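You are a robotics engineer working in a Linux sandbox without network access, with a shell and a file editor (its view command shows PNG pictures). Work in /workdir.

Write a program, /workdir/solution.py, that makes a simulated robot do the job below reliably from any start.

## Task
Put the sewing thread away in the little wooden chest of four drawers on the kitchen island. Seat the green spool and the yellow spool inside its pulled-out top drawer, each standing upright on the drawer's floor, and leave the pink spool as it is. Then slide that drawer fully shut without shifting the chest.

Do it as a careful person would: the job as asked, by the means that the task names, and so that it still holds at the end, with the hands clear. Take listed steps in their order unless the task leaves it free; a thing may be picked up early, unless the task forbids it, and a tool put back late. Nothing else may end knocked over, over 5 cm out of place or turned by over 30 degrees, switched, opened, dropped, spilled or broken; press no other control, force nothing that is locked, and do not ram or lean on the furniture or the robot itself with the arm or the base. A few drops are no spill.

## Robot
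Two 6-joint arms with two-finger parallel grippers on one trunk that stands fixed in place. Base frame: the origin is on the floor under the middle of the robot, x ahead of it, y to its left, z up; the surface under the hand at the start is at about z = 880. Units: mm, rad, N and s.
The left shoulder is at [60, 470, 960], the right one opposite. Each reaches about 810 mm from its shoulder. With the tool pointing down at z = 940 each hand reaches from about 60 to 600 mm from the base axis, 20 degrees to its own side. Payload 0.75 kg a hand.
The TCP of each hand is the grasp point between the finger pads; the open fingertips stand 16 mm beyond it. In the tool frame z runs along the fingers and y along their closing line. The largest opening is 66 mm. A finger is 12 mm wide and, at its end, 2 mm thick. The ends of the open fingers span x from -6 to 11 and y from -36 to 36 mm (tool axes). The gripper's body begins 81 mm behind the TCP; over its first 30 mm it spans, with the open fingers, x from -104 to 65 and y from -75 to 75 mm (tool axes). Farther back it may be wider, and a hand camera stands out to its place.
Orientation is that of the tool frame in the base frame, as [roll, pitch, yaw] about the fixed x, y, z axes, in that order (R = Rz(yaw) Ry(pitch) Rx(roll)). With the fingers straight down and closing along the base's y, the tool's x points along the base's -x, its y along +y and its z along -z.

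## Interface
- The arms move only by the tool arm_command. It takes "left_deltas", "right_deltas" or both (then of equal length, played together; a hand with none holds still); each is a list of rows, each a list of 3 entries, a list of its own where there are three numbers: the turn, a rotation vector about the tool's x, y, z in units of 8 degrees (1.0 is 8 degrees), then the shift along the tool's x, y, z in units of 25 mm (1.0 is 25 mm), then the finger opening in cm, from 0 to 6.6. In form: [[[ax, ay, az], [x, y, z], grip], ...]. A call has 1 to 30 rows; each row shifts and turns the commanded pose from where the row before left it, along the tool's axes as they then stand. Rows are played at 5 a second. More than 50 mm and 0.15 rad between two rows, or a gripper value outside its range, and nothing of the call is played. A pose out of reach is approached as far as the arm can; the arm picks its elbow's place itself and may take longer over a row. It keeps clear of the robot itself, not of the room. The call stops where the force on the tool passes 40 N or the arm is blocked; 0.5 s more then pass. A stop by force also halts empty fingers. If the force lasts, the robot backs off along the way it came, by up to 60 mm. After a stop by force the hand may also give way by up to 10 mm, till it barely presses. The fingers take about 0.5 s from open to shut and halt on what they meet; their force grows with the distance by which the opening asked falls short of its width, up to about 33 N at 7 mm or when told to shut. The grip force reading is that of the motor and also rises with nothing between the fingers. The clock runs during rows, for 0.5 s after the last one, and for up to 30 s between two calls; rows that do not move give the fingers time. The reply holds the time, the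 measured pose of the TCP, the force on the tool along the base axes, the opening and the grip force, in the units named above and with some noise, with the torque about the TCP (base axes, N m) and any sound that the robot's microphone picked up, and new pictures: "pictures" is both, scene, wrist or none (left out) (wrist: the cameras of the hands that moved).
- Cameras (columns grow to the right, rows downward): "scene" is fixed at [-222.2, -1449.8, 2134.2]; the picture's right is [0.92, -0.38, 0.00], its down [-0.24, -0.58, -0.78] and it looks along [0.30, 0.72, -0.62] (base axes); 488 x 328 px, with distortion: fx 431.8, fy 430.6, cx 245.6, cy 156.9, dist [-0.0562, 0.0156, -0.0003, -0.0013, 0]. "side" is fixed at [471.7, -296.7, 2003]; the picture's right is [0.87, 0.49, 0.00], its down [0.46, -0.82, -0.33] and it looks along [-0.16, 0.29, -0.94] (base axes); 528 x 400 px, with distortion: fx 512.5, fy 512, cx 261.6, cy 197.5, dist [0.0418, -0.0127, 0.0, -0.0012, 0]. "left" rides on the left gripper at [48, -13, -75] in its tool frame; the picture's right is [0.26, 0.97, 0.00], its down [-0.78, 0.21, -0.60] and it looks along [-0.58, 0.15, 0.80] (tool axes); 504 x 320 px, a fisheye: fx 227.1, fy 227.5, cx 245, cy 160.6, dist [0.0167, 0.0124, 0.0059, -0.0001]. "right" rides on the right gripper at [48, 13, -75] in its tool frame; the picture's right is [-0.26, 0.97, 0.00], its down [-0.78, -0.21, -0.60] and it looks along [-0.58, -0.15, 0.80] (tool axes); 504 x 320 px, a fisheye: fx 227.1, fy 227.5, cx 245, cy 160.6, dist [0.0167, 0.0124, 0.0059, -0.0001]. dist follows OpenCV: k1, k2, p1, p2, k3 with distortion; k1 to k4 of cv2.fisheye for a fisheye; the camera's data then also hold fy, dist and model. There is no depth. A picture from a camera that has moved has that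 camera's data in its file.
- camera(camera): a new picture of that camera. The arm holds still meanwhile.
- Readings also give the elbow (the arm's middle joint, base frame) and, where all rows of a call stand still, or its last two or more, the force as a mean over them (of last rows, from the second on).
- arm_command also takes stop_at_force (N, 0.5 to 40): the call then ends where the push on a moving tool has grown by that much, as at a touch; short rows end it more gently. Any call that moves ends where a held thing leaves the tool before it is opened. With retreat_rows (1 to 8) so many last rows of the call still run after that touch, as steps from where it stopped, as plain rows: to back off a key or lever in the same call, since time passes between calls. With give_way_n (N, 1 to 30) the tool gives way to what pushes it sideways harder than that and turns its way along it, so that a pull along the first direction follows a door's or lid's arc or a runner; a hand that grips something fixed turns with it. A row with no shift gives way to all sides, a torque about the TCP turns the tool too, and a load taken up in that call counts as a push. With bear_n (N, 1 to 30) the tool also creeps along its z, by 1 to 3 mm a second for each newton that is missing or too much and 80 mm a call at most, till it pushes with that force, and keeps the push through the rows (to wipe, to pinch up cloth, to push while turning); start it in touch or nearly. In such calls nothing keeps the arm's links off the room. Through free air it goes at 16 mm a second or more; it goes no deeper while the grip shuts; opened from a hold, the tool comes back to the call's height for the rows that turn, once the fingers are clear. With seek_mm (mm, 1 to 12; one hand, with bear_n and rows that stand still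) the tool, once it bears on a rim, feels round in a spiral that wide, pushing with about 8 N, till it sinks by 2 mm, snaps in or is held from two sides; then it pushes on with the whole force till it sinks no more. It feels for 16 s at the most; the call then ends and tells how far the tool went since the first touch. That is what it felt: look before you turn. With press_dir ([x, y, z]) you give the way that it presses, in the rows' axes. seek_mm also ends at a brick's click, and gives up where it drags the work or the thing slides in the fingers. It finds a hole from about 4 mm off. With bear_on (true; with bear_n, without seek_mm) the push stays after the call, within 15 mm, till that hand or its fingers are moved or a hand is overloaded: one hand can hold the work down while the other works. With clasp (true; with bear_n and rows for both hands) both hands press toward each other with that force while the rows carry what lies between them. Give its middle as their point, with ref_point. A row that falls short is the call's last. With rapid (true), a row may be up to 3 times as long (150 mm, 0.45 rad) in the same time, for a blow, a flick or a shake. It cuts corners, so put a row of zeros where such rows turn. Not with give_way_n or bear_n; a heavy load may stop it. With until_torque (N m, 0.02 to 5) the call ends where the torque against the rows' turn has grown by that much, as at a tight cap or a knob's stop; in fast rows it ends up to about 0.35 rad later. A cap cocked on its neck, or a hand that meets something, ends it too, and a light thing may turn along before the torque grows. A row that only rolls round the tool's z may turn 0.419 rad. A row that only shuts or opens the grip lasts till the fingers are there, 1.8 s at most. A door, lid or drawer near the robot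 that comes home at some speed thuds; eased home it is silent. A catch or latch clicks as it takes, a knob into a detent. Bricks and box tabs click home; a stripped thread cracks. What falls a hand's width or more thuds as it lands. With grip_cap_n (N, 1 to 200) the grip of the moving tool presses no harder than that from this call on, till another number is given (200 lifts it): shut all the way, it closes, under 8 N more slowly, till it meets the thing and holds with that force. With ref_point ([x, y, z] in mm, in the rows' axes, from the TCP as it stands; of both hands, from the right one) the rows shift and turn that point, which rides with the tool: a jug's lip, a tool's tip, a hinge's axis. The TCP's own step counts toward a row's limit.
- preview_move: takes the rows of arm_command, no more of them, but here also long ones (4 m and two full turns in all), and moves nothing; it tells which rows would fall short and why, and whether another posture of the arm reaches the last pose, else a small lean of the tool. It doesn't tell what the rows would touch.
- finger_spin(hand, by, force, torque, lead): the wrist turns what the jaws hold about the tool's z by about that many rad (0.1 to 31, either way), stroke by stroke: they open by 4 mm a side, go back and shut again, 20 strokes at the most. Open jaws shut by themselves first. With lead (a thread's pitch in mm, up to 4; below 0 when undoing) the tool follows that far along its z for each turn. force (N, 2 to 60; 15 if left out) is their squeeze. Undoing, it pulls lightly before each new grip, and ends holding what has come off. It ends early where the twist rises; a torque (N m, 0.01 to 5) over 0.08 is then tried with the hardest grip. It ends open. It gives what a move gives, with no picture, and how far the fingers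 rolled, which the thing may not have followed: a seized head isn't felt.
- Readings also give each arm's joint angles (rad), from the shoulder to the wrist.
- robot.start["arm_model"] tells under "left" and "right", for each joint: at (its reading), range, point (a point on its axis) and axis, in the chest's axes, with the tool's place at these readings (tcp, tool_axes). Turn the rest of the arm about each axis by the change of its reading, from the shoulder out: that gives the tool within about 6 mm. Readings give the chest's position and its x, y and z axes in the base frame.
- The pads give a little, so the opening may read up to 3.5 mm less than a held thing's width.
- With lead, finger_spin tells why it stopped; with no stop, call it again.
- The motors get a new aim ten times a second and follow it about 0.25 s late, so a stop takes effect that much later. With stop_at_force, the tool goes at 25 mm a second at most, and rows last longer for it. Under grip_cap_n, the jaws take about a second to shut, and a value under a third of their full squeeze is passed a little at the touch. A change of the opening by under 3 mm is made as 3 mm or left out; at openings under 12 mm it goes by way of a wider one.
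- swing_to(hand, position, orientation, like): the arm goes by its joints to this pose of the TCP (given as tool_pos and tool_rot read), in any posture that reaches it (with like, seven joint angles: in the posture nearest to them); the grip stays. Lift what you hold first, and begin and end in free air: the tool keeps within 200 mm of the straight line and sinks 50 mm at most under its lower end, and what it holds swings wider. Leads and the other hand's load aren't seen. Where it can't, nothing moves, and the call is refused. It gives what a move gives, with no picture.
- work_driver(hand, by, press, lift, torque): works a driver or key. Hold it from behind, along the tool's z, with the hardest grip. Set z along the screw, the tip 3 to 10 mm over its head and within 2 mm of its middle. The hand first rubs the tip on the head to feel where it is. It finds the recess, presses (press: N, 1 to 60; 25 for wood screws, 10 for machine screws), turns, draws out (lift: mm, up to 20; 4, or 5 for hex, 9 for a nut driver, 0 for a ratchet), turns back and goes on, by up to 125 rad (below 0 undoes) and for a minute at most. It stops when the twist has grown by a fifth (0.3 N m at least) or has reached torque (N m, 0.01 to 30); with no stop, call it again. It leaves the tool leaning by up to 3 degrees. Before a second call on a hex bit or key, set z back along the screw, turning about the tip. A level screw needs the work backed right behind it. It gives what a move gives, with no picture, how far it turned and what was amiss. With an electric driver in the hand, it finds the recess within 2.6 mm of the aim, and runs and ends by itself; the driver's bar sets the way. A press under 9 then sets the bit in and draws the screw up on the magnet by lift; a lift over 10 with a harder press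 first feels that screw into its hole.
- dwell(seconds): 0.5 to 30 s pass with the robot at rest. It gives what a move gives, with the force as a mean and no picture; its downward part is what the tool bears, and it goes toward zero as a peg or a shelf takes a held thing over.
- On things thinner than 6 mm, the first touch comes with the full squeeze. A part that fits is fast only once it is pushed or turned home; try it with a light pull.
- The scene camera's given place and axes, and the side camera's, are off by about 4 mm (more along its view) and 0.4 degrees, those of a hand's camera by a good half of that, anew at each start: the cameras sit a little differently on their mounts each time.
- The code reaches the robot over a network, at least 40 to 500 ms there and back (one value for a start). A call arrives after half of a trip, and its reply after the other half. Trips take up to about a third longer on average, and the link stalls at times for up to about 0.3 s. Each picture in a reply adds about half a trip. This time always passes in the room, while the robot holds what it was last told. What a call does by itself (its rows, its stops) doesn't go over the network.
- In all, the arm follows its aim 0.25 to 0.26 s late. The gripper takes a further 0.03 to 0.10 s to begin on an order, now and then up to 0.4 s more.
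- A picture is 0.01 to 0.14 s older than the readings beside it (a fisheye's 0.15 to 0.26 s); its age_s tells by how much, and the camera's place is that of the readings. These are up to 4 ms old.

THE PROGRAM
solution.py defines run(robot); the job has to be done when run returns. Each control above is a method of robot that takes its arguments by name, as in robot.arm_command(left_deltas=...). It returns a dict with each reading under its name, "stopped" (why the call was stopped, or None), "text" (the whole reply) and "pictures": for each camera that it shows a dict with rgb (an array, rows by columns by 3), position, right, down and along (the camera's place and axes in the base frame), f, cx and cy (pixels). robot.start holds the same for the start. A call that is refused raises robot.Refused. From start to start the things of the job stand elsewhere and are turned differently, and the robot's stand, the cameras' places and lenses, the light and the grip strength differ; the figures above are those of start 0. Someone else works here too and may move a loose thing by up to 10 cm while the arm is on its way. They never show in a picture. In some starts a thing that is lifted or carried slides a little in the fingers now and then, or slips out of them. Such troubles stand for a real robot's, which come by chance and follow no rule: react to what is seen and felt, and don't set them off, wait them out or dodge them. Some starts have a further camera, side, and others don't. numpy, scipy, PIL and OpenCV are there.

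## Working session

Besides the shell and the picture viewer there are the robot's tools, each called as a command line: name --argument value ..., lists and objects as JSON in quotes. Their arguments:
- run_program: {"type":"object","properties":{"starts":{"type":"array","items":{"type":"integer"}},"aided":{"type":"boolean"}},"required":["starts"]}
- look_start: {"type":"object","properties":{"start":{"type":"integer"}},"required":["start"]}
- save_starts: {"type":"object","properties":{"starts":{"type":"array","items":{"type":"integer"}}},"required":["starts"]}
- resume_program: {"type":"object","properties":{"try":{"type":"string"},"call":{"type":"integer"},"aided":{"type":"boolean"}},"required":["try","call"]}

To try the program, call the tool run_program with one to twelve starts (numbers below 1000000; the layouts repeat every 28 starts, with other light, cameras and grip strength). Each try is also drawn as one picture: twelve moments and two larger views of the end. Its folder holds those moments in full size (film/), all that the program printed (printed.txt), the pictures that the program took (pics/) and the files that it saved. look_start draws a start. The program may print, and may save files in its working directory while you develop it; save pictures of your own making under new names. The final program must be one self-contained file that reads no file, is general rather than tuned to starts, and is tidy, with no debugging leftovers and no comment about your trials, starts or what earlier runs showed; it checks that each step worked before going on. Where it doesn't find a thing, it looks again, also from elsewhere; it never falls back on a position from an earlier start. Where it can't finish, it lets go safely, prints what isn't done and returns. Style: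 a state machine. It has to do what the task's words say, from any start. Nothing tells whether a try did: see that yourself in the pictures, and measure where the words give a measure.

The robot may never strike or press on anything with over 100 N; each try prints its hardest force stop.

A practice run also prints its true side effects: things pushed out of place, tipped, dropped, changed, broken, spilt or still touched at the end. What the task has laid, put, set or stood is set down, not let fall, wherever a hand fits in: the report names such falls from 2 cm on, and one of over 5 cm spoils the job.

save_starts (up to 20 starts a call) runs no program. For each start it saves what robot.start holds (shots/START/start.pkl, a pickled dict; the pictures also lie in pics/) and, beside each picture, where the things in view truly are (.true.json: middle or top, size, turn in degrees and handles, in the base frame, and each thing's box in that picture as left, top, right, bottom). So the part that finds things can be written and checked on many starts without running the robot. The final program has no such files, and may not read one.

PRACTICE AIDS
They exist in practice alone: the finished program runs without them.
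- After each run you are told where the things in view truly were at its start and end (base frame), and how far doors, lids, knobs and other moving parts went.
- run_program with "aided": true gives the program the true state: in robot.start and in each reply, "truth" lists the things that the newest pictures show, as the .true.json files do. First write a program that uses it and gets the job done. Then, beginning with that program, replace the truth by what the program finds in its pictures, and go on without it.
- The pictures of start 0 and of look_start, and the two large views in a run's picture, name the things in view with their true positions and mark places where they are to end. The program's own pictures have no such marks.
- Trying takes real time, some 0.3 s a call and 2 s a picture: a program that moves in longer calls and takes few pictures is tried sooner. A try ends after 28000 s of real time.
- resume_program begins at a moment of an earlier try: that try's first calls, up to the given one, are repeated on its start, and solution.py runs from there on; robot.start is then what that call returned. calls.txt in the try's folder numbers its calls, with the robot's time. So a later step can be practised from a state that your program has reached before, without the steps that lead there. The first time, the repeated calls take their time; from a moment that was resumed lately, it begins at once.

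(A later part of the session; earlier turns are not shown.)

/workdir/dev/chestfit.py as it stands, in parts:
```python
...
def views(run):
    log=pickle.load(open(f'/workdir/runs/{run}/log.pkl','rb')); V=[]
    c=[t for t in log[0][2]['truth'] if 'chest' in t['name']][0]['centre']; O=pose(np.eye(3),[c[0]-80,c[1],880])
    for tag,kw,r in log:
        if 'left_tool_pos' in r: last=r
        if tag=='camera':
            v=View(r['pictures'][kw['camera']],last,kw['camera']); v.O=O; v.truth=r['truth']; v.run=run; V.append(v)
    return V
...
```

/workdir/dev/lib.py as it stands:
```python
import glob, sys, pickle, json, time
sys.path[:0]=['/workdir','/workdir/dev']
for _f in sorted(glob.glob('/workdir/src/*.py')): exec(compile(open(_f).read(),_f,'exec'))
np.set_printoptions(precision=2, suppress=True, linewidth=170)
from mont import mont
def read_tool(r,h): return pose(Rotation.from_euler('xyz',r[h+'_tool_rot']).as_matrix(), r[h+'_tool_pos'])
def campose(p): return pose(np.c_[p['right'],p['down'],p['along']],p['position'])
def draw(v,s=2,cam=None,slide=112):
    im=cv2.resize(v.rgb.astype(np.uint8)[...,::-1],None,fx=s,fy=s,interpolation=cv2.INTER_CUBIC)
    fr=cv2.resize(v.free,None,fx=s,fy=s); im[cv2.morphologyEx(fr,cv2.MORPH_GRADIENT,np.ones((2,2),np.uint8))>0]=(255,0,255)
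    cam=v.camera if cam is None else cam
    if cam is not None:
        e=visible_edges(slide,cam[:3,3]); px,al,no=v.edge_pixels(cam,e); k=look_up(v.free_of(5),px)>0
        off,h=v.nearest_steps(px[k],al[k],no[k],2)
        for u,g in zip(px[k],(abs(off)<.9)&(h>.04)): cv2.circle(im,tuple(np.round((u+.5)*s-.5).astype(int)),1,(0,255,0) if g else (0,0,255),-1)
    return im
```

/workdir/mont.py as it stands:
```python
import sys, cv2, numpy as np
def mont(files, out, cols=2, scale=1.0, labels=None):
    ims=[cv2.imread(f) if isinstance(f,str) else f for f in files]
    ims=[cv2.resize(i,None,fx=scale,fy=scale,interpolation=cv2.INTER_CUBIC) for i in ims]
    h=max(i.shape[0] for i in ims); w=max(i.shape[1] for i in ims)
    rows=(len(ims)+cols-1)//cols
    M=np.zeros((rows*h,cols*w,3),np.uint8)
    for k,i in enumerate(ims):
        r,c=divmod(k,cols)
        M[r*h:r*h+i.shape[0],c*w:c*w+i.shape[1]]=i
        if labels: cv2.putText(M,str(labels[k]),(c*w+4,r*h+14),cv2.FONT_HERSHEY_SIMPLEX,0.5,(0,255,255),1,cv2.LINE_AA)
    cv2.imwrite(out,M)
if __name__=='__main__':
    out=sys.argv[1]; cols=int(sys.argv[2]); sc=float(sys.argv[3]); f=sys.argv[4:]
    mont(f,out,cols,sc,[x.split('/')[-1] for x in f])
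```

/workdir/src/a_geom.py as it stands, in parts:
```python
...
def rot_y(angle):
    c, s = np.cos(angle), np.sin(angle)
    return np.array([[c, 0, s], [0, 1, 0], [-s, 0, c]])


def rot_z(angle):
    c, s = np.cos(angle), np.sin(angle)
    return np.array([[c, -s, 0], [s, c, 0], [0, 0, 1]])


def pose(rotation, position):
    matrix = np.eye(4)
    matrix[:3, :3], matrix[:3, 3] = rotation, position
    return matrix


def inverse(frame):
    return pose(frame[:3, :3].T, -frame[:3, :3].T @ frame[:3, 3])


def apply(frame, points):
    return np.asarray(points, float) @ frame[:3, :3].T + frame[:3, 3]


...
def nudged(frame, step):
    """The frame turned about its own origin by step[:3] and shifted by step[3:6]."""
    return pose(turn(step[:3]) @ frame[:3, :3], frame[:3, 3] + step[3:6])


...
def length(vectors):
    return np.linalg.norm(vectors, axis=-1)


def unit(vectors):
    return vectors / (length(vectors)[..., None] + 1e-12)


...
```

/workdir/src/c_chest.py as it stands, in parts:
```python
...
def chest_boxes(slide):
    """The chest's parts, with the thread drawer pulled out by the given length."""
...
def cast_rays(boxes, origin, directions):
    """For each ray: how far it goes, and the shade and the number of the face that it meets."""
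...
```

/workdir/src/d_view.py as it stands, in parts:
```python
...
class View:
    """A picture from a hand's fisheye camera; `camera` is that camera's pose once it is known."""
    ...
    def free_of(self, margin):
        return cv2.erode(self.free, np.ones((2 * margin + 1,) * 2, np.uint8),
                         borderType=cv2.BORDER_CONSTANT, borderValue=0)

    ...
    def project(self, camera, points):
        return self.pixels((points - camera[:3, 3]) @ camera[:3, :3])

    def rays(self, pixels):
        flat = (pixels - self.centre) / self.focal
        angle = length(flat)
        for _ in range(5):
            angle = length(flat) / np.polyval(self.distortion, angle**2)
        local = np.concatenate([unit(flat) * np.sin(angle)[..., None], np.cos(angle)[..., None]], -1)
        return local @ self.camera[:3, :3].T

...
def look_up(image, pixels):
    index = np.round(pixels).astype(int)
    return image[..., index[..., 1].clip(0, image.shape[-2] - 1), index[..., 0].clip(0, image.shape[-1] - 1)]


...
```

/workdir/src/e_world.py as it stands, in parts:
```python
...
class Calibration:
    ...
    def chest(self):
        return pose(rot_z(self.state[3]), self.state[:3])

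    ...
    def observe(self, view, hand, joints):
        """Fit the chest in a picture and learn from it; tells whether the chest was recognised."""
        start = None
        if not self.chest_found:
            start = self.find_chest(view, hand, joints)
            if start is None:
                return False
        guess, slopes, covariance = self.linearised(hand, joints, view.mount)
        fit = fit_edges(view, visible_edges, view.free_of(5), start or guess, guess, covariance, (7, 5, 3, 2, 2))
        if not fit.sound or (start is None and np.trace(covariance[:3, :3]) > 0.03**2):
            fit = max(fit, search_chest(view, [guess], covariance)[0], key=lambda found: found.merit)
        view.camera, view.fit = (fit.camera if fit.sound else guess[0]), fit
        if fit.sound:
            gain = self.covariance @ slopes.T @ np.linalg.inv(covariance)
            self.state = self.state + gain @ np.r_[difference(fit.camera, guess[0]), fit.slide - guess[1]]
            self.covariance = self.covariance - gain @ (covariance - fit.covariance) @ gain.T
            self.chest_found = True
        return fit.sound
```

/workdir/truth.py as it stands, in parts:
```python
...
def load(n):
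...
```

View /workdir/v/a.png

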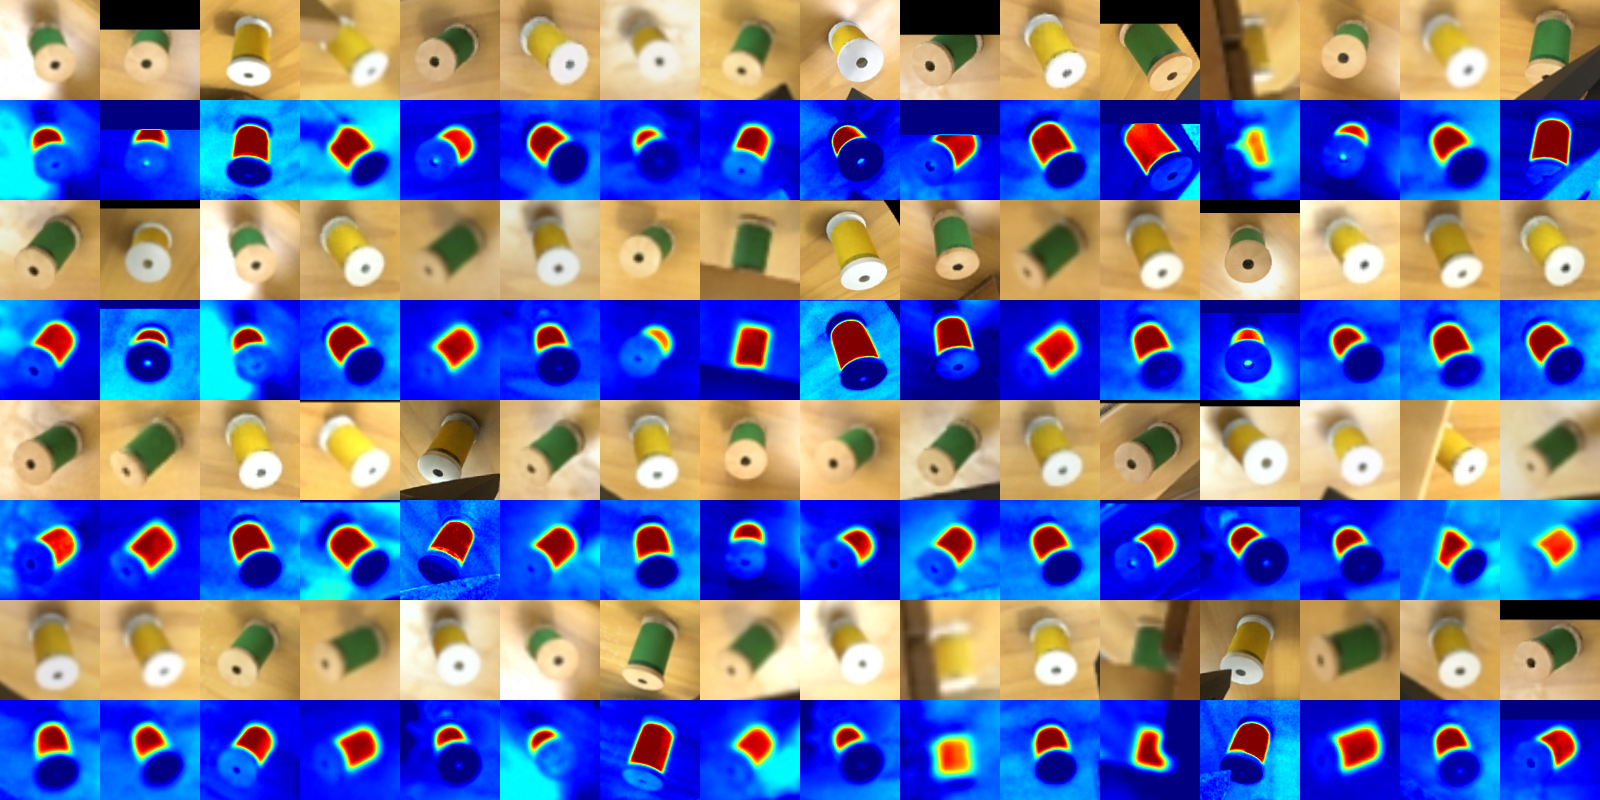

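```bash
cd /workdir && cat > src/f_spool.py <<'E'
# ------------------------------------------------------------------------------- seeing the spools

SPOOL_RADIUS, SPOOL_HALF, THREAD_RADIUS, THREAD_HALF, BORE_RADIUS = 14.0, 21.5, 12.3, 17.5, 3.3
CIRCLE = np.array([[np.cos(a), np.sin(a), 0] for a in np.linspace(0, 2 * np.pi, 24, endpoint=False)])
# Thread, inner and outer rim of the flange, and bore, at each end of a spool.
SPOOL_RINGS = np.array([[CIRCLE * radius + end * height * UP for radius, height in (
    (THREAD_RADIUS, THREAD_HALF), (SPOOL_RADIUS, THREAD_HALF), (SPOOL_RADIUS, SPOOL_HALF),
    (BORE_RADIUS, SPOOL_HALF))] for end in (-1, 1)])
PATCH, FINE = 64, 4
GOOD_OVERLAP = 0.6


@dataclass
class Sighting:
    """A spool as fitted to a picture. Its pose has the origin in its middle and z along its axis."""
    pose: np.ndarray
    overlap: float
    misfit: float


def thread_colour(view, colour):
    """From 0 to 1, how much each pixel looks like thread of that colour."""
    red, green, blue = np.moveaxis(np.log(cv2.GaussianBlur(view.rgb, (0, 0), 0.6) + 10), -1, 0)
    to_green, from_blue = green - red, green - blue
    if colour == "green":
        strength = (np.minimum(to_green, from_blue) - 0.12) / 0.2
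    elif colour == "yellow":
        strength = (from_blue + 2 * np.minimum(to_green, -0.1) - 6 * np.maximum(to_green, 0) - 0.55) / 0.35
    else:
        strength = (-to_green - 1.5 * np.maximum(from_blue, 0) - 0.28) / 0.2
    return np.clip(strength + 0.5, 0, 1) * (view.free > 0)


class Patch:
    """The part of a picture about a spool, enlarged or shrunk to a set size."""

    def __init__(self, view, thread, centre):
        self.view, distance = view, length(centre - view.camera[:3, 3])
        self.scale = view.focal[0] * 2 * np.arctan(38 / distance) / PATCH
        self.corner = view.project(view.camera, centre) - self.scale * (PATCH - 1) / 2
        pixels = (self.corner + self.scale * np.stack(np.meshgrid(*[np.arange(PATCH)] * 2), -1)).astype(np.float32)
        thread, brightness, free = (cv2.remap(image.astype(np.float32), pixels, None, cv2.INTER_LINEAR)
                                    for image in (thread, view.brightness, view.free_of(2)))
        depth = cast_rays(chest_boxes(view.slide), view.camera[:3, 3], view.rays(pixels.reshape(-1, 2)))[0]
        clear = cv2.erode((depth.reshape(PATCH, PATCH) > distance - 18).astype(np.uint8), np.ones((3, 3), np.uint8))
        dark = cv2.morphologyEx(brightness, cv2.MORPH_BLACKHAT, cv2.getStructuringElement(cv2.MORPH_ELLIPSE, (13, 13)))
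        self.free, self.shown = free > 0.99, (free > 0.99) & (clear > 0)
        self.thread, self.bore = (cv2.GaussianBlur(image, (0, 0), 1.0) for image in (thread, np.clip(dark / 0.6, 0, 1)))

    def render(self, spool):
        """How much of each pixel is thread, bore and end face, were the spool at that pose."""
        pixels = self.view.project(self.view.camera, apply(spool, SPOOL_RINGS))
        rings = np.round(16 * (FINE * ((pixels - self.corner) / self.scale + 0.5) - 0.5)).astype(np.int32)
        canvas = np.zeros((PATCH * FINE, PATCH * FINE, 3), np.uint8)
        height = apply(inverse(spool), self.view.camera[:3, 3])[2]
        near = rings[int(height > 0)]
        for shape, value, least in ((rings[:, 0], (255, 0, 0), 0), (near[1:3], (0, 0, 0), THREAD_HALF),
                                    (near[2], (0, 0, 255), SPOOL_HALF), (near[3], (0, 255, 255), SPOOL_HALF)):
            if abs(height) >= least:
                cv2.fillConvexPoly(canvas, cv2.convexHull(shape.reshape(-1, 2)), value, shift=4)
        small = cv2.resize(canvas, (PATCH, PATCH), interpolation=cv2.INTER_AREA).astype(np.float32) / 255
        return np.moveaxis(cv2.GaussianBlur(small, (0, 0), 1.0 + 0.5 / self.scale), -1, 0)

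    def fit(self, guess, axes, spreads, rounds=8):
        """Fit a spool that may turn about and shift along the axes as far as the spreads say."""
        loose = np.nonzero(spreads)[0]
        moves = (np.kron(np.eye(2), axes) * spreads).T[loose]
        probes = np.array([0.04] * 3 + [0.7] * 3)[loose] / np.array(spreads)[loose]
        amounts = np.zeros(len(loose))
        for _ in range(rounds):
            thread, bore, face = self.render(nudged(guess, amounts @ moves))
            weights = np.stack([self.shown, self.shown * (face > 0.9)]) / 2.0
            misses = (np.stack([self.thread - thread, self.bore - bore]) * weights).ravel()
            slopes = np.array([((self.render(nudged(guess, (amounts + probe) @ moves))
                                 - self.render(nudged(guess, (amounts - probe) @ moves)))[:2] * weights).ravel()
                               / (2 * probe.sum()) for probe in np.diag(probes)])
            step = np.linalg.solve(slopes @ slopes.T + np.eye(len(loose)), slopes @ misses - amounts)
            amounts += step / max(1, np.abs(step / probes).max() / 8)
            if np.abs(step / probes).max() < 0.15:
                break
        spool = nudged(guess, amounts @ moves)
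        thread, bore, face = self.render(spool)
        around = cv2.dilate(thread + face, np.ones((13, 13), np.uint8)) > 0.3
        union = np.maximum(thread * self.shown, self.thread * self.free)[around].sum()
        overlap = np.minimum(thread, self.thread)[self.shown].sum() / max(union, 60.0)
        stray_bore = np.abs(self.bore - bore)[self.shown & (bore > 0.3)].sum()
        return Sighting(spool, overlap, 1 - overlap + stray_bore / max(union, 60.0))


def support_height(point, level, slide):
    """Tells whether a spool could rest at that level with its middle over the point."""
    x, y = point[:2]
    on_chest = -4 < x < CHEST_DEPTH + 4 and abs(y) < CHEST_HALF_WIDTH + 4
    if level == DRAWER_FLOOR:
        return -slide < x < DRAWER_LENGTH - slide and abs(y - DRAWER_Y) < DRAWER_INSIDE
    return on_chest if level == CHEST_HEIGHT else not on_chest and -300 < x < 330 and abs(y) < 560


def find_spool(view, colour):
    """The best sighting of a spool that stands or lies on the table, in the drawer or on the chest."""
    thread, eye, sightings = thread_colour(view, colour), view.camera[:3, 3], []
    _, _, stats, middles = cv2.connectedComponentsWithStats((thread > 0.5).astype(np.uint8))
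    for area, middle in sorted(zip(stats[1:, cv2.CC_STAT_AREA], middles[1:].tolist()), reverse=True)[:14]:
        ray = view.rays(np.array(middle))
        for level in (0.0, DRAWER_FLOOR, CHEST_HEIGHT):
            distance = (level + 18 - eye[2]) / min(ray[2], -0.05)
            centre = eye + ray * distance
            size = area * (distance / view.focal[0]) ** 2
            if distance < 40 or area < 12 or not 40 < size < 1900 or not support_height(centre, level, view.slide):
                continue
            patch = Patch(view, thread, centre)
            standing = pose(np.eye(3), [*centre[:2], level + SPOOL_HALF])
            sightings.append(patch.fit(standing, np.eye(3), [0, 0, 0, 30, 30, 0.7]))
            if sightings[-1].misfit > 0.2:
                for yaw in np.arange(4) * np.pi / 4:
                    lying = pose(rot_z(yaw) @ rot_y(np.pi / 2), [*centre[:2], level + SPOOL_RADIUS])
                    sightings.append(patch.fit(lying, np.eye(3), [0, 0, 1, 30, 30, 0.7], 6))
    best = min(sightings, key=lambda sighting: sighting.misfit, default=None)
    return best if best and best.overlap > GOOD_OVERLAP else None
E
sed -i 's/        view.camera, view.fit = (fit.camera if fit.sound else guess\[0\]), fit/        view.camera, view.slide, view.fit = *((fit.camera, fit.slide) if fit.sound else guess), fit/' src/e_world.py
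cat >> dev/lib.py <<'E'
def draw_spool(im,v,P,s,col=(255,0,0)):
    for ring in (v.project(v.camera,apply(P,SPOOL_RINGS[:,[2,3]]))).reshape(-1,24,2):
        cv2.polylines(im,[np.round(((ring+.5)*s-.5)*16).astype(np.int32)],True,col,1,cv2.LINE_AA,4)
    return im
def loadviews():
    V=[]
    for d in pickle.load(open('/workdir/v/views.pkl','rb')):
        v=View.__new__(View); v.__dict__=d; v.slide=112.; V.append(v)
    return V
E
cat > dev/t14.py <<'E'
from lib import *
V=loadviews(); E={'green':[],'yellow':[],'pink':[]}; t0=time.time()
for i,v in enumerate(V):
    for col in E:
        tr=[c for c in v.truth if (c[2]>60)==(col=='pink') and (col=='pink' or (c[1]>0)==(col=='yellow'))]
        s=find_spool(v,col)
        vis=False
        if tr:
            c=tr[0]; d=length(c-v.camera[:3,3]); vis=look_up(v.free_of(8),v.project(v.camera,c)) and cast_rays(chest_boxes(112),v.camera[:3,3],unit(c-v.camera[:3,3])[None])[0][0]>d
        if s is None:
            if vis: print(i,col,'missed',round(d))
        elif not tr: print(i,col,'ghost',s.pose[:3,3],round(s.overlap,2),round(s.misfit,2))
        else:
            e=s.pose[:3,3]-c
            if length(e)>6 or abs(s.pose[2,2])<.9: print(i,col,'off',e,s.pose[:3,2],round(s.overlap,2),round(s.misfit,2),round(d))
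            else: E[col].append([*e,s.overlap,s.misfit,d])
for k,e in E.items(): print(k,len(e)); print(np.percentile(e,[0,10,50,90,100],axis=0))
print((time.time()-t0)/len(V)/3)
E
cd dev && python3 t14.py
```

```text
0 green off [309.59 622.03  -7.03] [0.74 0.67 0.  ] 0.74 0.28 541
0 pink missed 313
1 green off [ 2.42 -8.12  0.51] [0. 0. 1.] 0.92 0.08 450
1 pink missed 274
2 yellow off [287.33 -99.57   0.53] [0. 0. 1.] 0.85 0.16 328
2 pink missed 262
3 yellow off [287.04 -95.41   0.54] [0. 0. 1.] 0.79 0.22 313
3 pink missed 233
4 green off [ 1.01 -8.73  0.52] [0. 0. 1.] 0.91 0.09 437
5 green off [334.99 591.64  -7.05] [-0.77  0.64  0.  ] 0.63 0.37 447
5 yellow off [ 291.49 -103.09   -6.82] [-0.02  1.    0.  ] 0.64 0.36 266
5 pink missed 198
6 pink missed 245
7 yellow off [286.04 -93.97   0.5 ] [0. 0. 1.] 0.81 0.2 316
7 pink missed 234
8 green off [-3.73 -2.83 -7.03] [-0.09  1.    0.  ] 0.67 0.33 583
8 yellow off [ 290.35 -100.05   -6.6 ] [0.37 0.93 0.  ] 0.61 0.39 208
9 yellow off [ 297.02 -105.25   -6.68] [0.39 0.92 0.  ] 0.66 0.34 101
10 green off [344.72 629.69   0.18] [0. 0. 1.] 0.62 0.38 569
12 pink missed 297
13 green off [ 2.48 -7.56  0.5 ] [0. 0. 1.] 0.92 0.08 448
13 pink missed 273
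14 green off [325.39 103.48  -7.03] [ 0.97 -0.24  0.  ] 0.71 0.34 358
14 pink off [-0.83  1.48 -7.52] [-0.22  0.98  0.  ] 0.71 0.32 356
15 pink off [-2.29 -3.68 -7.58] [0.66 0.75 0.  ] 0.71 0.29 346
16 green off [-4.16 -3.26 -7.08] [0.66 0.75 0.  ] 0.79 0.21 331
16 pink off [-1.91  4.85 -7.58] [1.   0.09 0.  ] 0.76 0.27 300
17 yellow off [-7.24  0.73 -7.03] [-0.9   0.43  0.  ] 0.72 0.28 396
17 pink off [ 1.94 -4.45 -7.62] [0.59 0.81 0.  ] 0.64 0.38 260
18 pink off [-2.41  1.52 -7.62] [0.99 0.15 0.  ] 0.65 0.39 218
23 pink off [-0.27 -1.3  -7.57] [0.64 0.77 0.  ] 0.66 0.34 346
24 yellow off [ 229.63 -114.19   -6.96] [-0.01  1.    0.  ] 0.81 0.19 393
24 pink missed 312
25 yellow off [ 217.3  -102.73   -7.01] [ 0.97 -0.24  0.  ] 0.78 0.22 390
25 pink missed 271
26 yellow off [ 229.97 -114.31   -7.01] [0. 1. 0.] 0.85 0.15 365
26 pink missed 261
27 green off [-9.11 11.5  -7.13] [-0.61  0.79  0.  ] 0.74 0.3 413
27 yellow off [ 228.93 -115.     -6.98] [0.14 0.99 0.  ] 0.86 0.14 346
27 pink missed 234
28 green off [218.87 493.8   -7.04] [0.68 0.74 0.  ] 0.86 0.19 399
29 green off [-5.01 -3.76 -7.02] [0.83 0.56 0.  ] 0.87 0.13 403
29 yellow off [ 232.37 -114.61   -6.96] [-0.02  1.    0.  ] 0.8 0.2 301
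30 yellow off [-11.15  -7.43  -7.05] [0.74 0.67 0.  ] 0.74 0.27 359
30 pink off [ 0.51  2.5  -7.65] [-0.94  0.33  0.  ] 0.62 0.41 244
31 green off [-8.64 11.49 -7.04] [-0.6  0.8  0. ] 0.74 0.29 410
31 yellow off [ 228.68 -114.97   -6.99] [0.18 0.98 0.  ] 0.85 0.15 347
31 pink missed 233
32 yellow off [ 235.56 -112.22   -6.86] [0.25 0.97 0.  ] 0.76 0.24 228
33 green missed 465
33 yellow off [ 252.45 -114.12   -6.86] [0.3  0.95 0.  ] 0.73 0.27 129
35 yellow off [ 295.57 -131.05   -6.67] [0.61 0.79 0.  ] 0.71 0.29 125
36 yellow off [ 288.43 -132.98   -6.95] [0.14 0.99 0.  ] 0.82 0.18 293
36 pink missed 290
37 yellow off [ 271.43 -124.19   -7.02] [ 1.   -0.03  0.  ] 0.72 0.28 376
37 pink missed 273
38 green off [ 47.12 313.72 138.96] [ 1.   -0.08  0.  ] 0.66 0.34 373
38 pink off [ 0.18  2.21 -7.5 ] [-0.24  0.97  0.  ] 0.73 0.32 358
39 pink off [-0.3  -2.43 -7.52] [0.68 0.74 0.  ] 0.68 0.32 340
40 pink off [ 3.11 -3.65 -7.58] [0.76 0.66 0.  ] 0.68 0.33 299
41 pink off [ 0.97 -2.17 -7.73] [0.83 0.56 0.  ] 0.6 0.43 256
42 pink missed 219
47 pink off [-0.64 -1.08 -7.6 ] [0.64 0.76 0.  ] 0.69 0.31 346
48 yellow off [ 295.17 -114.76   -6.88] [0.25 0.97 0.  ] 0.66 0.34 355
48 pink missed 333
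49 yellow off [ 286.89 -109.1    -7.02] [0.86 0.51 0.  ] 0.85 0.15 355
49 pink missed 269
50 green off [ 6.88  5.81 -7.05] [0.26 0.96 0.  ] 0.75 0.28 484
50 yellow off [ 297.19 -104.4    -6.97] [-0.43  0.9   0.  ] 0.8 0.2 317
50 pink missed 248
51 green off [ 5.38  7.73 -7.07] [0.32 0.95 0.  ] 0.74 0.28 489
51 yellow off [ 292.93 -110.95   -6.91] [0.08 1.   0.  ] 0.76 0.24 314
51 pink missed 233
52 green off [304.38 614.24  -7.01] [0.7  0.72 0.  ] 0.87 0.19 476
52 pink missed 208
53 yellow off [ 292.35 -106.31    0.52] [0. 0. 1.] 0.82 0.18 267
54 green off [ 1.44 -9.65  0.48] [0. 0. 1.] 0.84 0.16 460
54 yellow off [-9.97 -7.27 -7.13] [0.73 0.69 0.  ] 0.73 0.28 313
54 pink missed 237
55 green off [ 4.24  9.36 -7.06] [0.3  0.95 0.  ] 0.75 0.28 492
55 yellow off [ 292.02 -110.98   -6.97] [0.04 1.   0.  ] 0.75 0.25 319
55 pink missed 238
56 green off [-4.24 -4.2  -7.06] [ 0.22 -0.98  0.  ] 0.69 0.31 622
56 yellow off [ 295.5  -110.48   -6.65] [0.39 0.92 0.  ] 0.65 0.35 205
57 green off [11.85 10.14 -6.91] [0.47 0.88 0.  ] 0.74 0.32 576
57 yellow off [ 311.04 -113.07   -6.73] [0.39 0.92 0.  ] 0.71 0.29 88
60 yellow off [267.9  -67.74  -6.83] [0.26 0.96 0.  ] 0.67 0.33 309
60 pink missed 298
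61 yellow off [252.85 -63.17  -7.03] [0.84 0.55 0.  ] 0.83 0.17 353
61 pink missed 272
62 pink missed 331
63 pink off [ 4.3  -1.16 -7.59] [0.52 0.86 0.  ] 0.68 0.32 337
64 green off [331.45 652.36   0.59] [0. 0. 1.] 0.64 0.36 358
64 pink off [ 3.38 -1.48 -7.62] [0.8  0.61 0.  ] 0.64 0.4 295
65 pink off [-0.85 -2.91 -7.68] [0.79 0.61 0.  ] 0.62 0.42 257
66 yellow off [ 1.87 -7.56 -7.01] [-0.71  0.7   0.  ] 0.7 0.3 332
66 pink missed 218
68 yellow off [ 0.4  24.66 -6.93] [ 0.98 -0.2   0.  ] 0.92 0.08 416
71 pink off [ 0.67  1.2  -7.59] [0.66 0.75 0.  ] 0.65 0.35 337
72 yellow off [251.74 -85.1    0.53] [0. 0. 1.] 0.81 0.19 386
72 pink missed 297
73 pink missed 255
74 yellow off [250.33 -74.19  -6.91] [-0.33  0.94  0.  ] 0.78 0.22 337
74 pink off [-3.25 -0.83 -7.69] [ 0.99 -0.16  0.  ] 0.61 0.42 256
75 yellow off [239.62 -77.99  -6.95] [0.83 0.56 0.  ] 0.78 0.22 311
75 pink missed 216
76 pink missed 206
77 green off [362.17 520.45  -7.05] [ 0.91 -0.42  0.  ] 0.67 0.33 345
77 yellow off [247.06 -80.53  -6.83] [-0.03  1.    0.  ] 0.78 0.22 271
77 pink missed 193
78 pink off [ 3.36  5.04 -7.58] [-0.89  0.46  0.  ] 0.71 0.32 232
79 yellow off [247.62 -74.85  -6.94] [-0.42  0.91  0.  ] 0.78 0.22 323
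79 pink missed 233
80 green off [316.78 462.65   0.51] [0. 0. 1.] 0.79 0.21 470
81 green off [  0.45 -11.95   0.37] [0. 0. 1.] 0.81 0.19 418
83 green off [ -5.53 -27.12   0.51] [0. 0. 1.] 0.78 0.22 494
85 yellow off [244.26 -81.44  -7.  ] [0.38 0.92 0.  ] 0.73 0.27 364
85 pink missed 266
86 green off [365.16 460.22  -7.  ] [-0.86  0.51  0.  ] 0.61 0.39 350
87 pink off [ 1.18 -3.41 -7.55] [0.55 0.84 0.  ] 0.74 0.26 362
88 pink off [-1.34  6.07 -7.57] [0.99 0.11 0.  ] 0.7 0.32 312
89 pink off [ 0.34 -6.47 -7.55] [0.59 0.81 0.  ] 0.66 0.35 274
90 pink off [-4.66 -3.01 -7.59] [0.77 0.64 0.  ] 0.66 0.36 230
91 green missed 214
93 green off [-6.66 -2.47  0.34] [0. 0. 1.] 0.85 0.16 176
94 green off [-11.53   3.12   0.33] [0. 0. 1.] 0.86 0.15 177
95 pink off [ 1.54 -3.36 -7.52] [0.48 0.88 0.  ] 0.76 0.24 362
96 yellow off [ 332.91 -125.54   -6.93] [-0.14  0.99  0.  ] 0.78 0.22 372
96 pink missed 295
98 yellow off [ 336.04 -125.21   -6.96] [0.07 1.   0.  ] 0.81 0.19 314
98 pink off [-2.94  3.97 -7.64] [-0.84  0.54  0.  ] 0.65 0.38 253
99 yellow off [ 325.97 -125.46   -7.01] [0.8 0.6 0. ] 0.86 0.14 296
101 pink missed 193
102 pink off [-0.06  4.62 -7.54] [-0.87  0.49  0.  ] 0.73 0.29 228
103 green off [411.22 431.92  -7.  ] [-0.92  0.39  0.  ] 0.68 0.32 296
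103 yellow off [ 336.53 -123.18   -6.96] [-0.38  0.92  0.  ] 0.82 0.18 307
104 green off [379.69 379.99   0.51] [0. 0. 1.] 0.7 0.3 400
104 yellow off [ 342.36 -126.69   -6.92] [0.39 0.92 0.  ] 0.85 0.15 199
105 yellow off [ 349.22 -119.36    0.6 ] [0. 0. 1.] 0.85 0.15 73
107 green off [-3.98 -7.03  0.27] [0. 0. 1.] 0.83 0.17 430
107 yellow off [5.29 5.83 0.49] [0. 0. 1.] 0.94 0.06 156
108 yellow off [ 345.34 -139.4    -6.87] [0.17 0.99 0.  ] 0.72 0.28 266
108 pink off [-3.62 -9.45 -7.5 ] [0.25 0.97 0.  ] 0.73 0.27 285
109 yellow off [ 327.06 -133.76   -7.01] [0.95 0.31 0.  ] 0.81 0.19 350
111 pink off [ 0.97 -2.38 -7.57] [0.51 0.86 0.  ] 0.71 0.29 349
112 green off [-25.1   -4.55  -7.  ] [1.   0.05 0.  ] 0.75 0.25 246
112 pink off [ 2.56  7.67 -7.6 ] [-1.    0.07  0.  ] 0.72 0.29 302
113 yellow off [-9.62 -7.4  -7.01] [0.59 0.81 0.  ] 0.75 0.26 409
113 pink off [ 1.78 -4.98 -7.6 ] [0.56 0.83 0.  ] 0.68 0.34 260
114 yellow off [-8.56 -6.58 -7.07] [0.59 0.81 0.  ] 0.75 0.27 360
114 pink off [ 3.9  -3.02 -7.67] [0.63 0.78 0.  ] 0.63 0.39 223
118 yellow off [-6.63 72.78 -6.92] [ 1.   -0.05  0.  ] 0.8 0.2 593
119 pink off [ 0.29 -3.36 -7.55] [0.52 0.85 0.  ] 0.73 0.27 350
120 yellow off [310.41 -50.59  -6.96] [0.12 0.99 0.  ] 0.8 0.2 344
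120 pink missed 311
121 green off [ 3.39 -6.23  0.47] [0. 0. 1.] 0.78 0.22 415
121 yellow off [297.75 -42.99  -7.01] [0.98 0.2  0.  ] 0.76 0.24 319
121 pink missed 267
122 green off [ 0.31 12.61 -7.08] [-0.09  1.    0.  ] 0.75 0.29 422
122 yellow off [309.99 -42.17  -7.02] [-0.36  0.93  0.  ] 0.86 0.14 287
122 pink missed 254
123 green off [-1.1  14.07 -7.12] [-0.11  0.99  0.  ] 0.75 0.29 417
123 yellow off [311.45 -46.5   -6.99] [-0.04  1.    0.  ] 0.85 0.15 282
123 pink missed 233
124 green off [ 3.41 -5.16  0.5 ] [0. 0. 1.] 0.84 0.16 400
124 yellow missed 252
124 pink missed 207
125 green off [356.51 595.23  -6.9 ] [ 0.92 -0.4   0.  ] 0.66 0.34 407
125 yellow off [311.21 -40.89   0.53] [0. 0. 1.] 0.86 0.14 233
125 pink missed 195
126 pink missed 239
127 green off [-0.17 12.89 -7.12] [-0.07  1.    0.  ] 0.75 0.29 409
127 yellow off [310.89 -47.17  -6.99] [-0.01  1.    0.  ] 0.85 0.15 276
127 pink missed 228
128 green off [313.85 537.57   0.51] [0. 0. 1.] 0.81 0.19 538
128 yellow off [314.49 -46.38  -6.81] [0.28 0.96 0.  ] 0.73 0.27 218
129 green off [  2.46 -16.75   0.48] [0. 0. 1.] 0.77 0.23 492
132 yellow off [316.8  -48.71  -6.91] [0.2  0.98 0.  ] 0.81 0.19 283
132 pink missed 297
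133 green off [-5.94 10.93 -7.07] [-0.46  0.89  0.  ] 0.72 0.3 434
133 yellow off [302.15 -45.96  -7.03] [0.84 0.54 0.  ] 0.87 0.13 333
133 pink missed 284
134 green missed 353
134 pink missed 364
135 pink missed 352
136 pink missed 306
137 pink missed 267
138 pink missed 225
139 pink off [ 2.63  4.39 -7.57] [0.6 0.8 0. ] 0.65 0.35 299
141 green missed 125
142 yellow off [ 4.33 27.51 -6.97] [0.99 0.11 0.  ] 0.68 0.32 512
143 pink missed 352
green 49
[[ -2.65  -4.93   0.08   0.62   0.07 132.89]
 [ -1.01  -3.81   0.31   0.69   0.14 174.35]
 [  0.49  -1.27   0.43   0.76   0.25 306.08]
 [  1.65   0.12   0.48   0.88   0.32 405.8 ]
 [  3.39   3.62   0.5    0.93   0.39 458.18]]
yellow 29
[[ -4.65  -3.52   0.22   0.63   0.1  107.18]
 [ -1.63  -1.05   0.25   0.69   0.14 135.97]
 [ -0.09   1.33   0.41   0.77   0.24 296.57]
 [  1.8    2.98   0.47   0.86   0.32 363.99]
 [  4.81   4.36   0.5    0.9    0.38 415.86]]
pink 11
[[ -1.2   -4.08  -0.22   0.6    0.27 200.56]
 [ -1.03  -3.38  -0.21   0.61   0.28 209.23]
 [ -0.19  -1.21  -0.13   0.64   0.37 280.18]
 [  3.62   0.52  -0.08   0.73   0.41 295.64]
 [  3.69   2.4   -0.04   0.75   0.41 296.29]]
0.08664738028137771
```

```bash
cd /workdir && cat > dev/t15.py <<'E'
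from lib import *
V=loadviews(); ims=[]
for i,col in [(9,'yellow'),(10,'yellow'),(35,'yellow'),(107,'yellow'),(30,'yellow'),(54,'yellow'),(16,'green'),(29,'green'),(93,'green'),(21,'green'),(122,'green'),(18,'pink'),(4,'pink'),(28,'pink')]:
    v=V[i]; tr=[c for c in v.truth if (c[2]>60)==(col=='pink') and (col=='pink' or (c[1]>0)==(col=='yellow'))]
    if not tr: continue
    c=tr[0]; th=thread_colour(v,col); P=Patch(v,th,c); s=P.fit(pose(np.eye(3),c+[0,0,.5]),np.eye(3),[0,0,0,30,30,.7]); r=P.render(s.pose)
    px=(P.corner+P.scale*(np.stack(np.meshgrid(*[np.arange(128)]*2),-1)-.5)/2).astype(np.float32)
    im=cv2.remap(v.rgb[...,::-1].astype(np.uint8),px,None,cv2.INTER_CUBIC)
    up=lambda x:cv2.resize((np.dstack(x)*255).astype(np.uint8),(128,128))
    ims.append(np.vstack([im,up([P.shown*.4,P.thread,r[0]]),up([r[2]*.4,P.bore,r[1]])])); print(i,col,s.pose[:3,3]-c,round(s.overlap,2),round(s.misfit,2))
mont(ims,'/workdir/v/a.png',14)
E
cd dev && python3 t15.py
```

```text
9 yellow [ 2.13 -1.48  0.51] 0.0 1.04
10 yellow [ 4.73 -0.4   0.46] 0.9 0.1
35 yellow [0.26 3.82 0.5 ] 0.59 0.5
107 yellow [5.4  5.84 0.5 ] 0.94 0.06
30 yellow [1.28 3.51 0.3 ] 0.62 0.39
54 yellow [-0.01  2.18  0.3 ] 0.7 0.3
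16 green [-0.51 -2.69  0.45] 0.78 0.22
29 green [-3.05 -1.06  0.42] 0.75 0.26
93 green [-6.7  -2.54  0.36] 0.84 0.16
21 green [0.  0.  0.5] 0.0 1.0
122 green [ 1.58 -2.41  0.27] 0.67 0.34
18 pink [5.7  1.33 0.25] 0.54 0.47
4 pink [13.45 -1.72  0.44] 0.47 0.53
28 pink [7.18 0.78 0.39] 0.48 0.54
```

View /workdir/v/a.png

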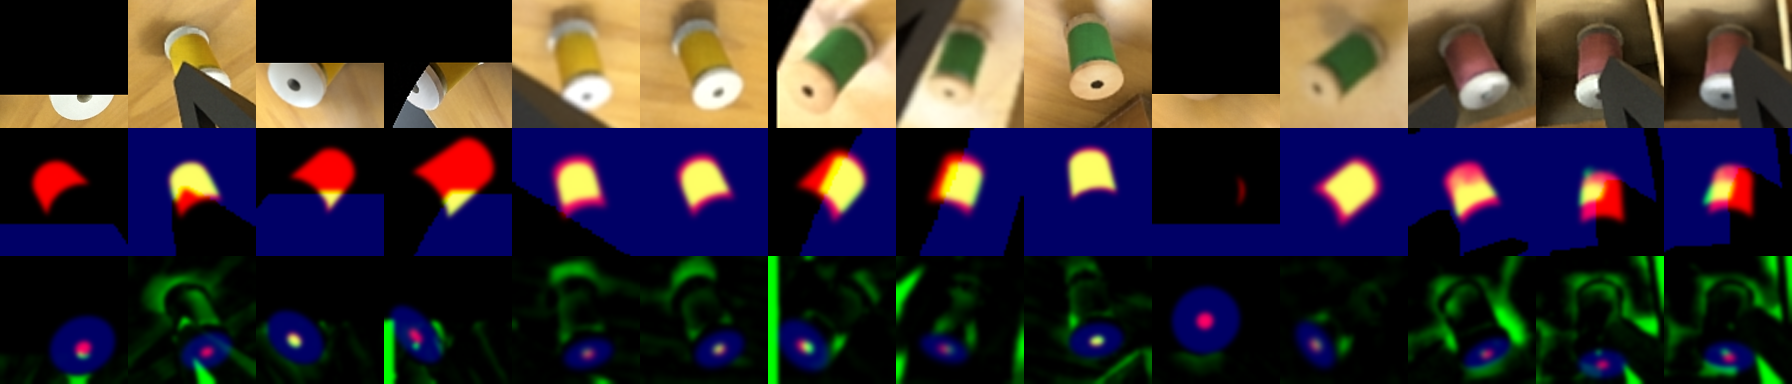

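```bash
cd /workdir && cat > dev/t16.py <<'E'
from lib import *
V=loadviews(); ims=[]; L=[]
for v in V:
    for c in v.truth:
        if c[2]>60: continue
        d=length(c-v.camera[:3,3]); px=v.project(v.camera,c)
        if d<190 and look_up(v.free_of(25),px) and cast_rays(chest_boxes(112),v.camera[:3,3],unit(c-v.camera[:3,3])[None])[0][0]>d: L.append((d,v,c))
L.sort(key=lambda e:e[0])
for d,v,c in L[:10]:
    col='yellow' if c[1]>0 else 'green'; th=thread_colour(v,col); P=Patch(v,th,c); s=P.fit(pose(np.eye(3),c+[0,0,.5]),np.eye(3),[0,0,0,30,30,.7])
    px=(P.corner+P.scale*(np.stack(np.meshgrid(*[np.arange(384)]*2),-1)-2.5)/6).astype(np.float32)
    im=cv2.remap(v.rgb[...,::-1].astype(np.uint8),px,None,cv2.INTER_CUBIC)
    for ring in v.project(v.camera,apply(s.pose,SPOOL_RINGS)).reshape(-1,24,2):
        for p in (ring-P.corner)/P.scale*6+2.5: cv2.circle(im,tuple(np.round(p).astype(int)),1,(255,0,0),-1)
    ims.append(im); print(round(d),s.pose[:3,3]-c,round(s.overlap,2))
mont(ims,'/workdir/v/a.png',5)
E
cd dev && python3 t16.py
```

```text
107 [-0.17  1.17  0.3 ] 0.86
125 [ 1.4  -1.25  0.46] 0.68
126 [2.53 2.   0.2 ] 0.87
129 [-0.31  1.95  0.44] 0.76
141 [0.38 1.9  0.2 ] 0.81
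161 [-0.51  0.13  0.25] 0.79
165 [ 0.47 -0.18  0.3 ] 0.81
176 [-6.7  -2.54  0.36] 0.84
177 [-11.6    3.27   0.29] 0.86
188 [3.1  0.32 0.13] 0.84
```

View /workdir/v/a.png

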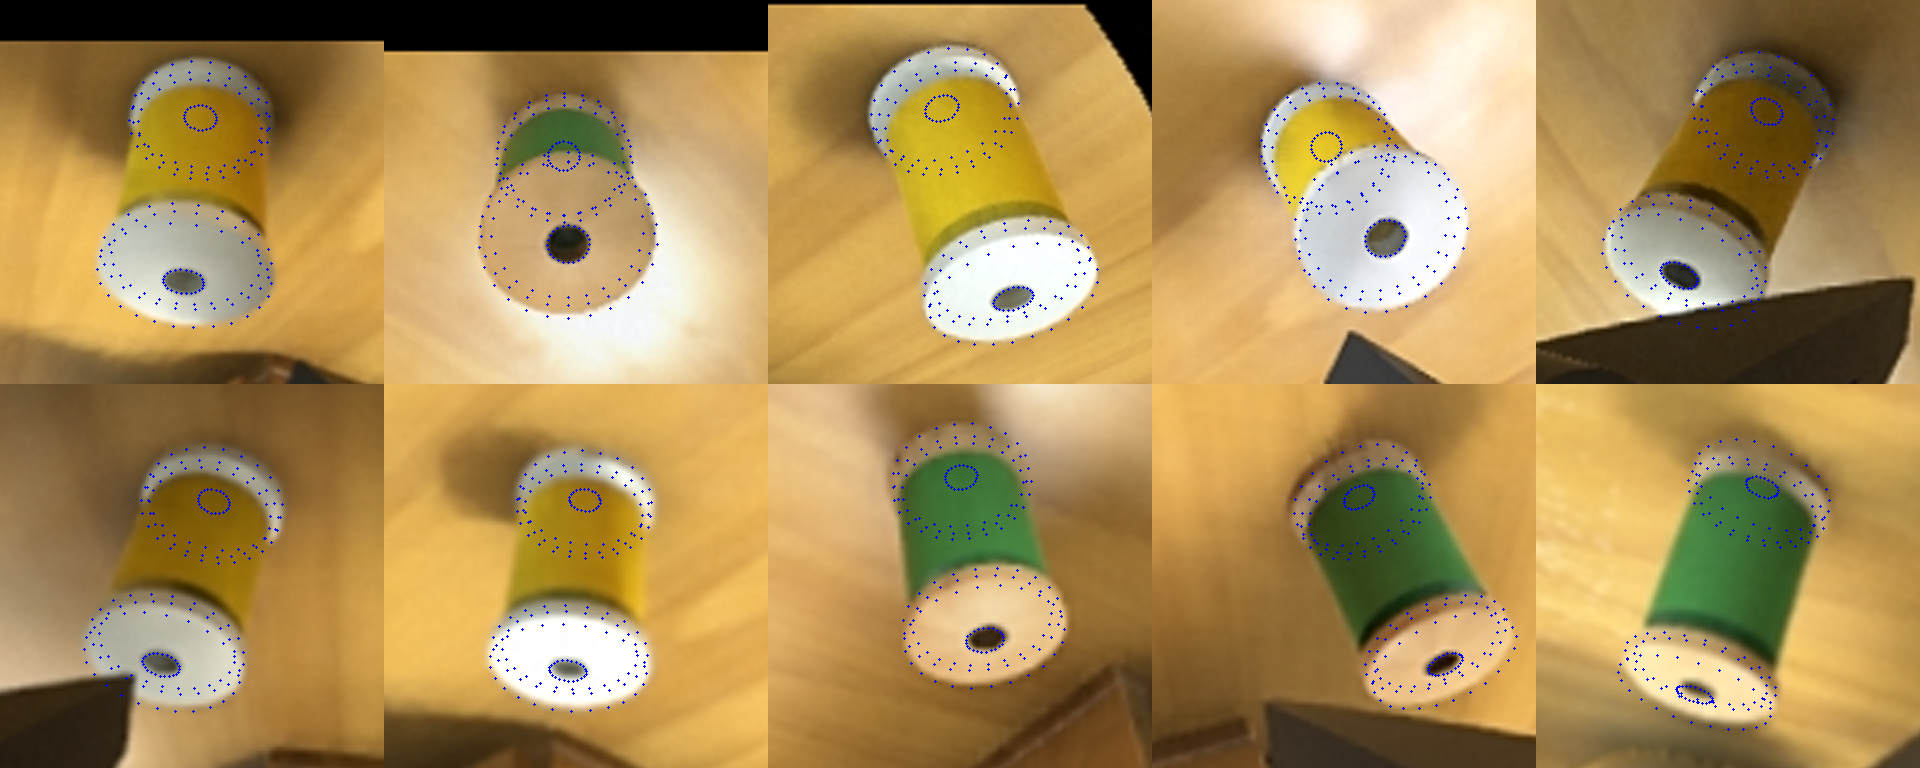

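```bash
cd /workdir && grep start19 /tmp/o.txt | tail -10; cd dev; python3 -c "
from lib import *
V=loadviews()
mont([draw(V[i],1) for i in (9,86,87,88,89,90,91,92,93,94,95,118)],'/workdir/v/a.png',4)"
```

```text
005_start19 r True 227 344 [ 3.2  1.8 -2.1] [-14.2   5.5   1.5] 112.2 1.0
005_start19 r True 329 484 [ 0.7  0.8 -0.6] [ 1.6 -3.8 -0.4] 112.2 0.1
005_start19 r True 288 430 [-0.3 -0.1 -0.1] [ 2.1 -2.1 -1.1] 112.2 0.1
005_start19 r True 246 454 [-0.1 -0.3 -0.1] [ 3.  -1.8 -1. ] 112.2 0.1
005_start19 r False 170 341 [0. 0. 0.] [0. 0. 0.] 112.2 0.9
005_start19 r True 270 414 [ 0.5 -0.1 -0.2] [1.8 0.8 1. ] 112.2 0.1
005_start19 r False 231 508 [0. 0. 0.] [0. 0. 0.] 112.2 1.0
005_start19 r False 196 439 [0. 0. 0.] [0. 0. 0.] 112.2 1.0
005_start19 r True 79 103 [ 0.9  0.3 -0.2] [1.2 2.2 5.1] 112.2 0.9
005_start19 r True 348 487 [-0.2  0.3  0. ] [-0.8 -0.5 -0.8] 112.2 0.1
```

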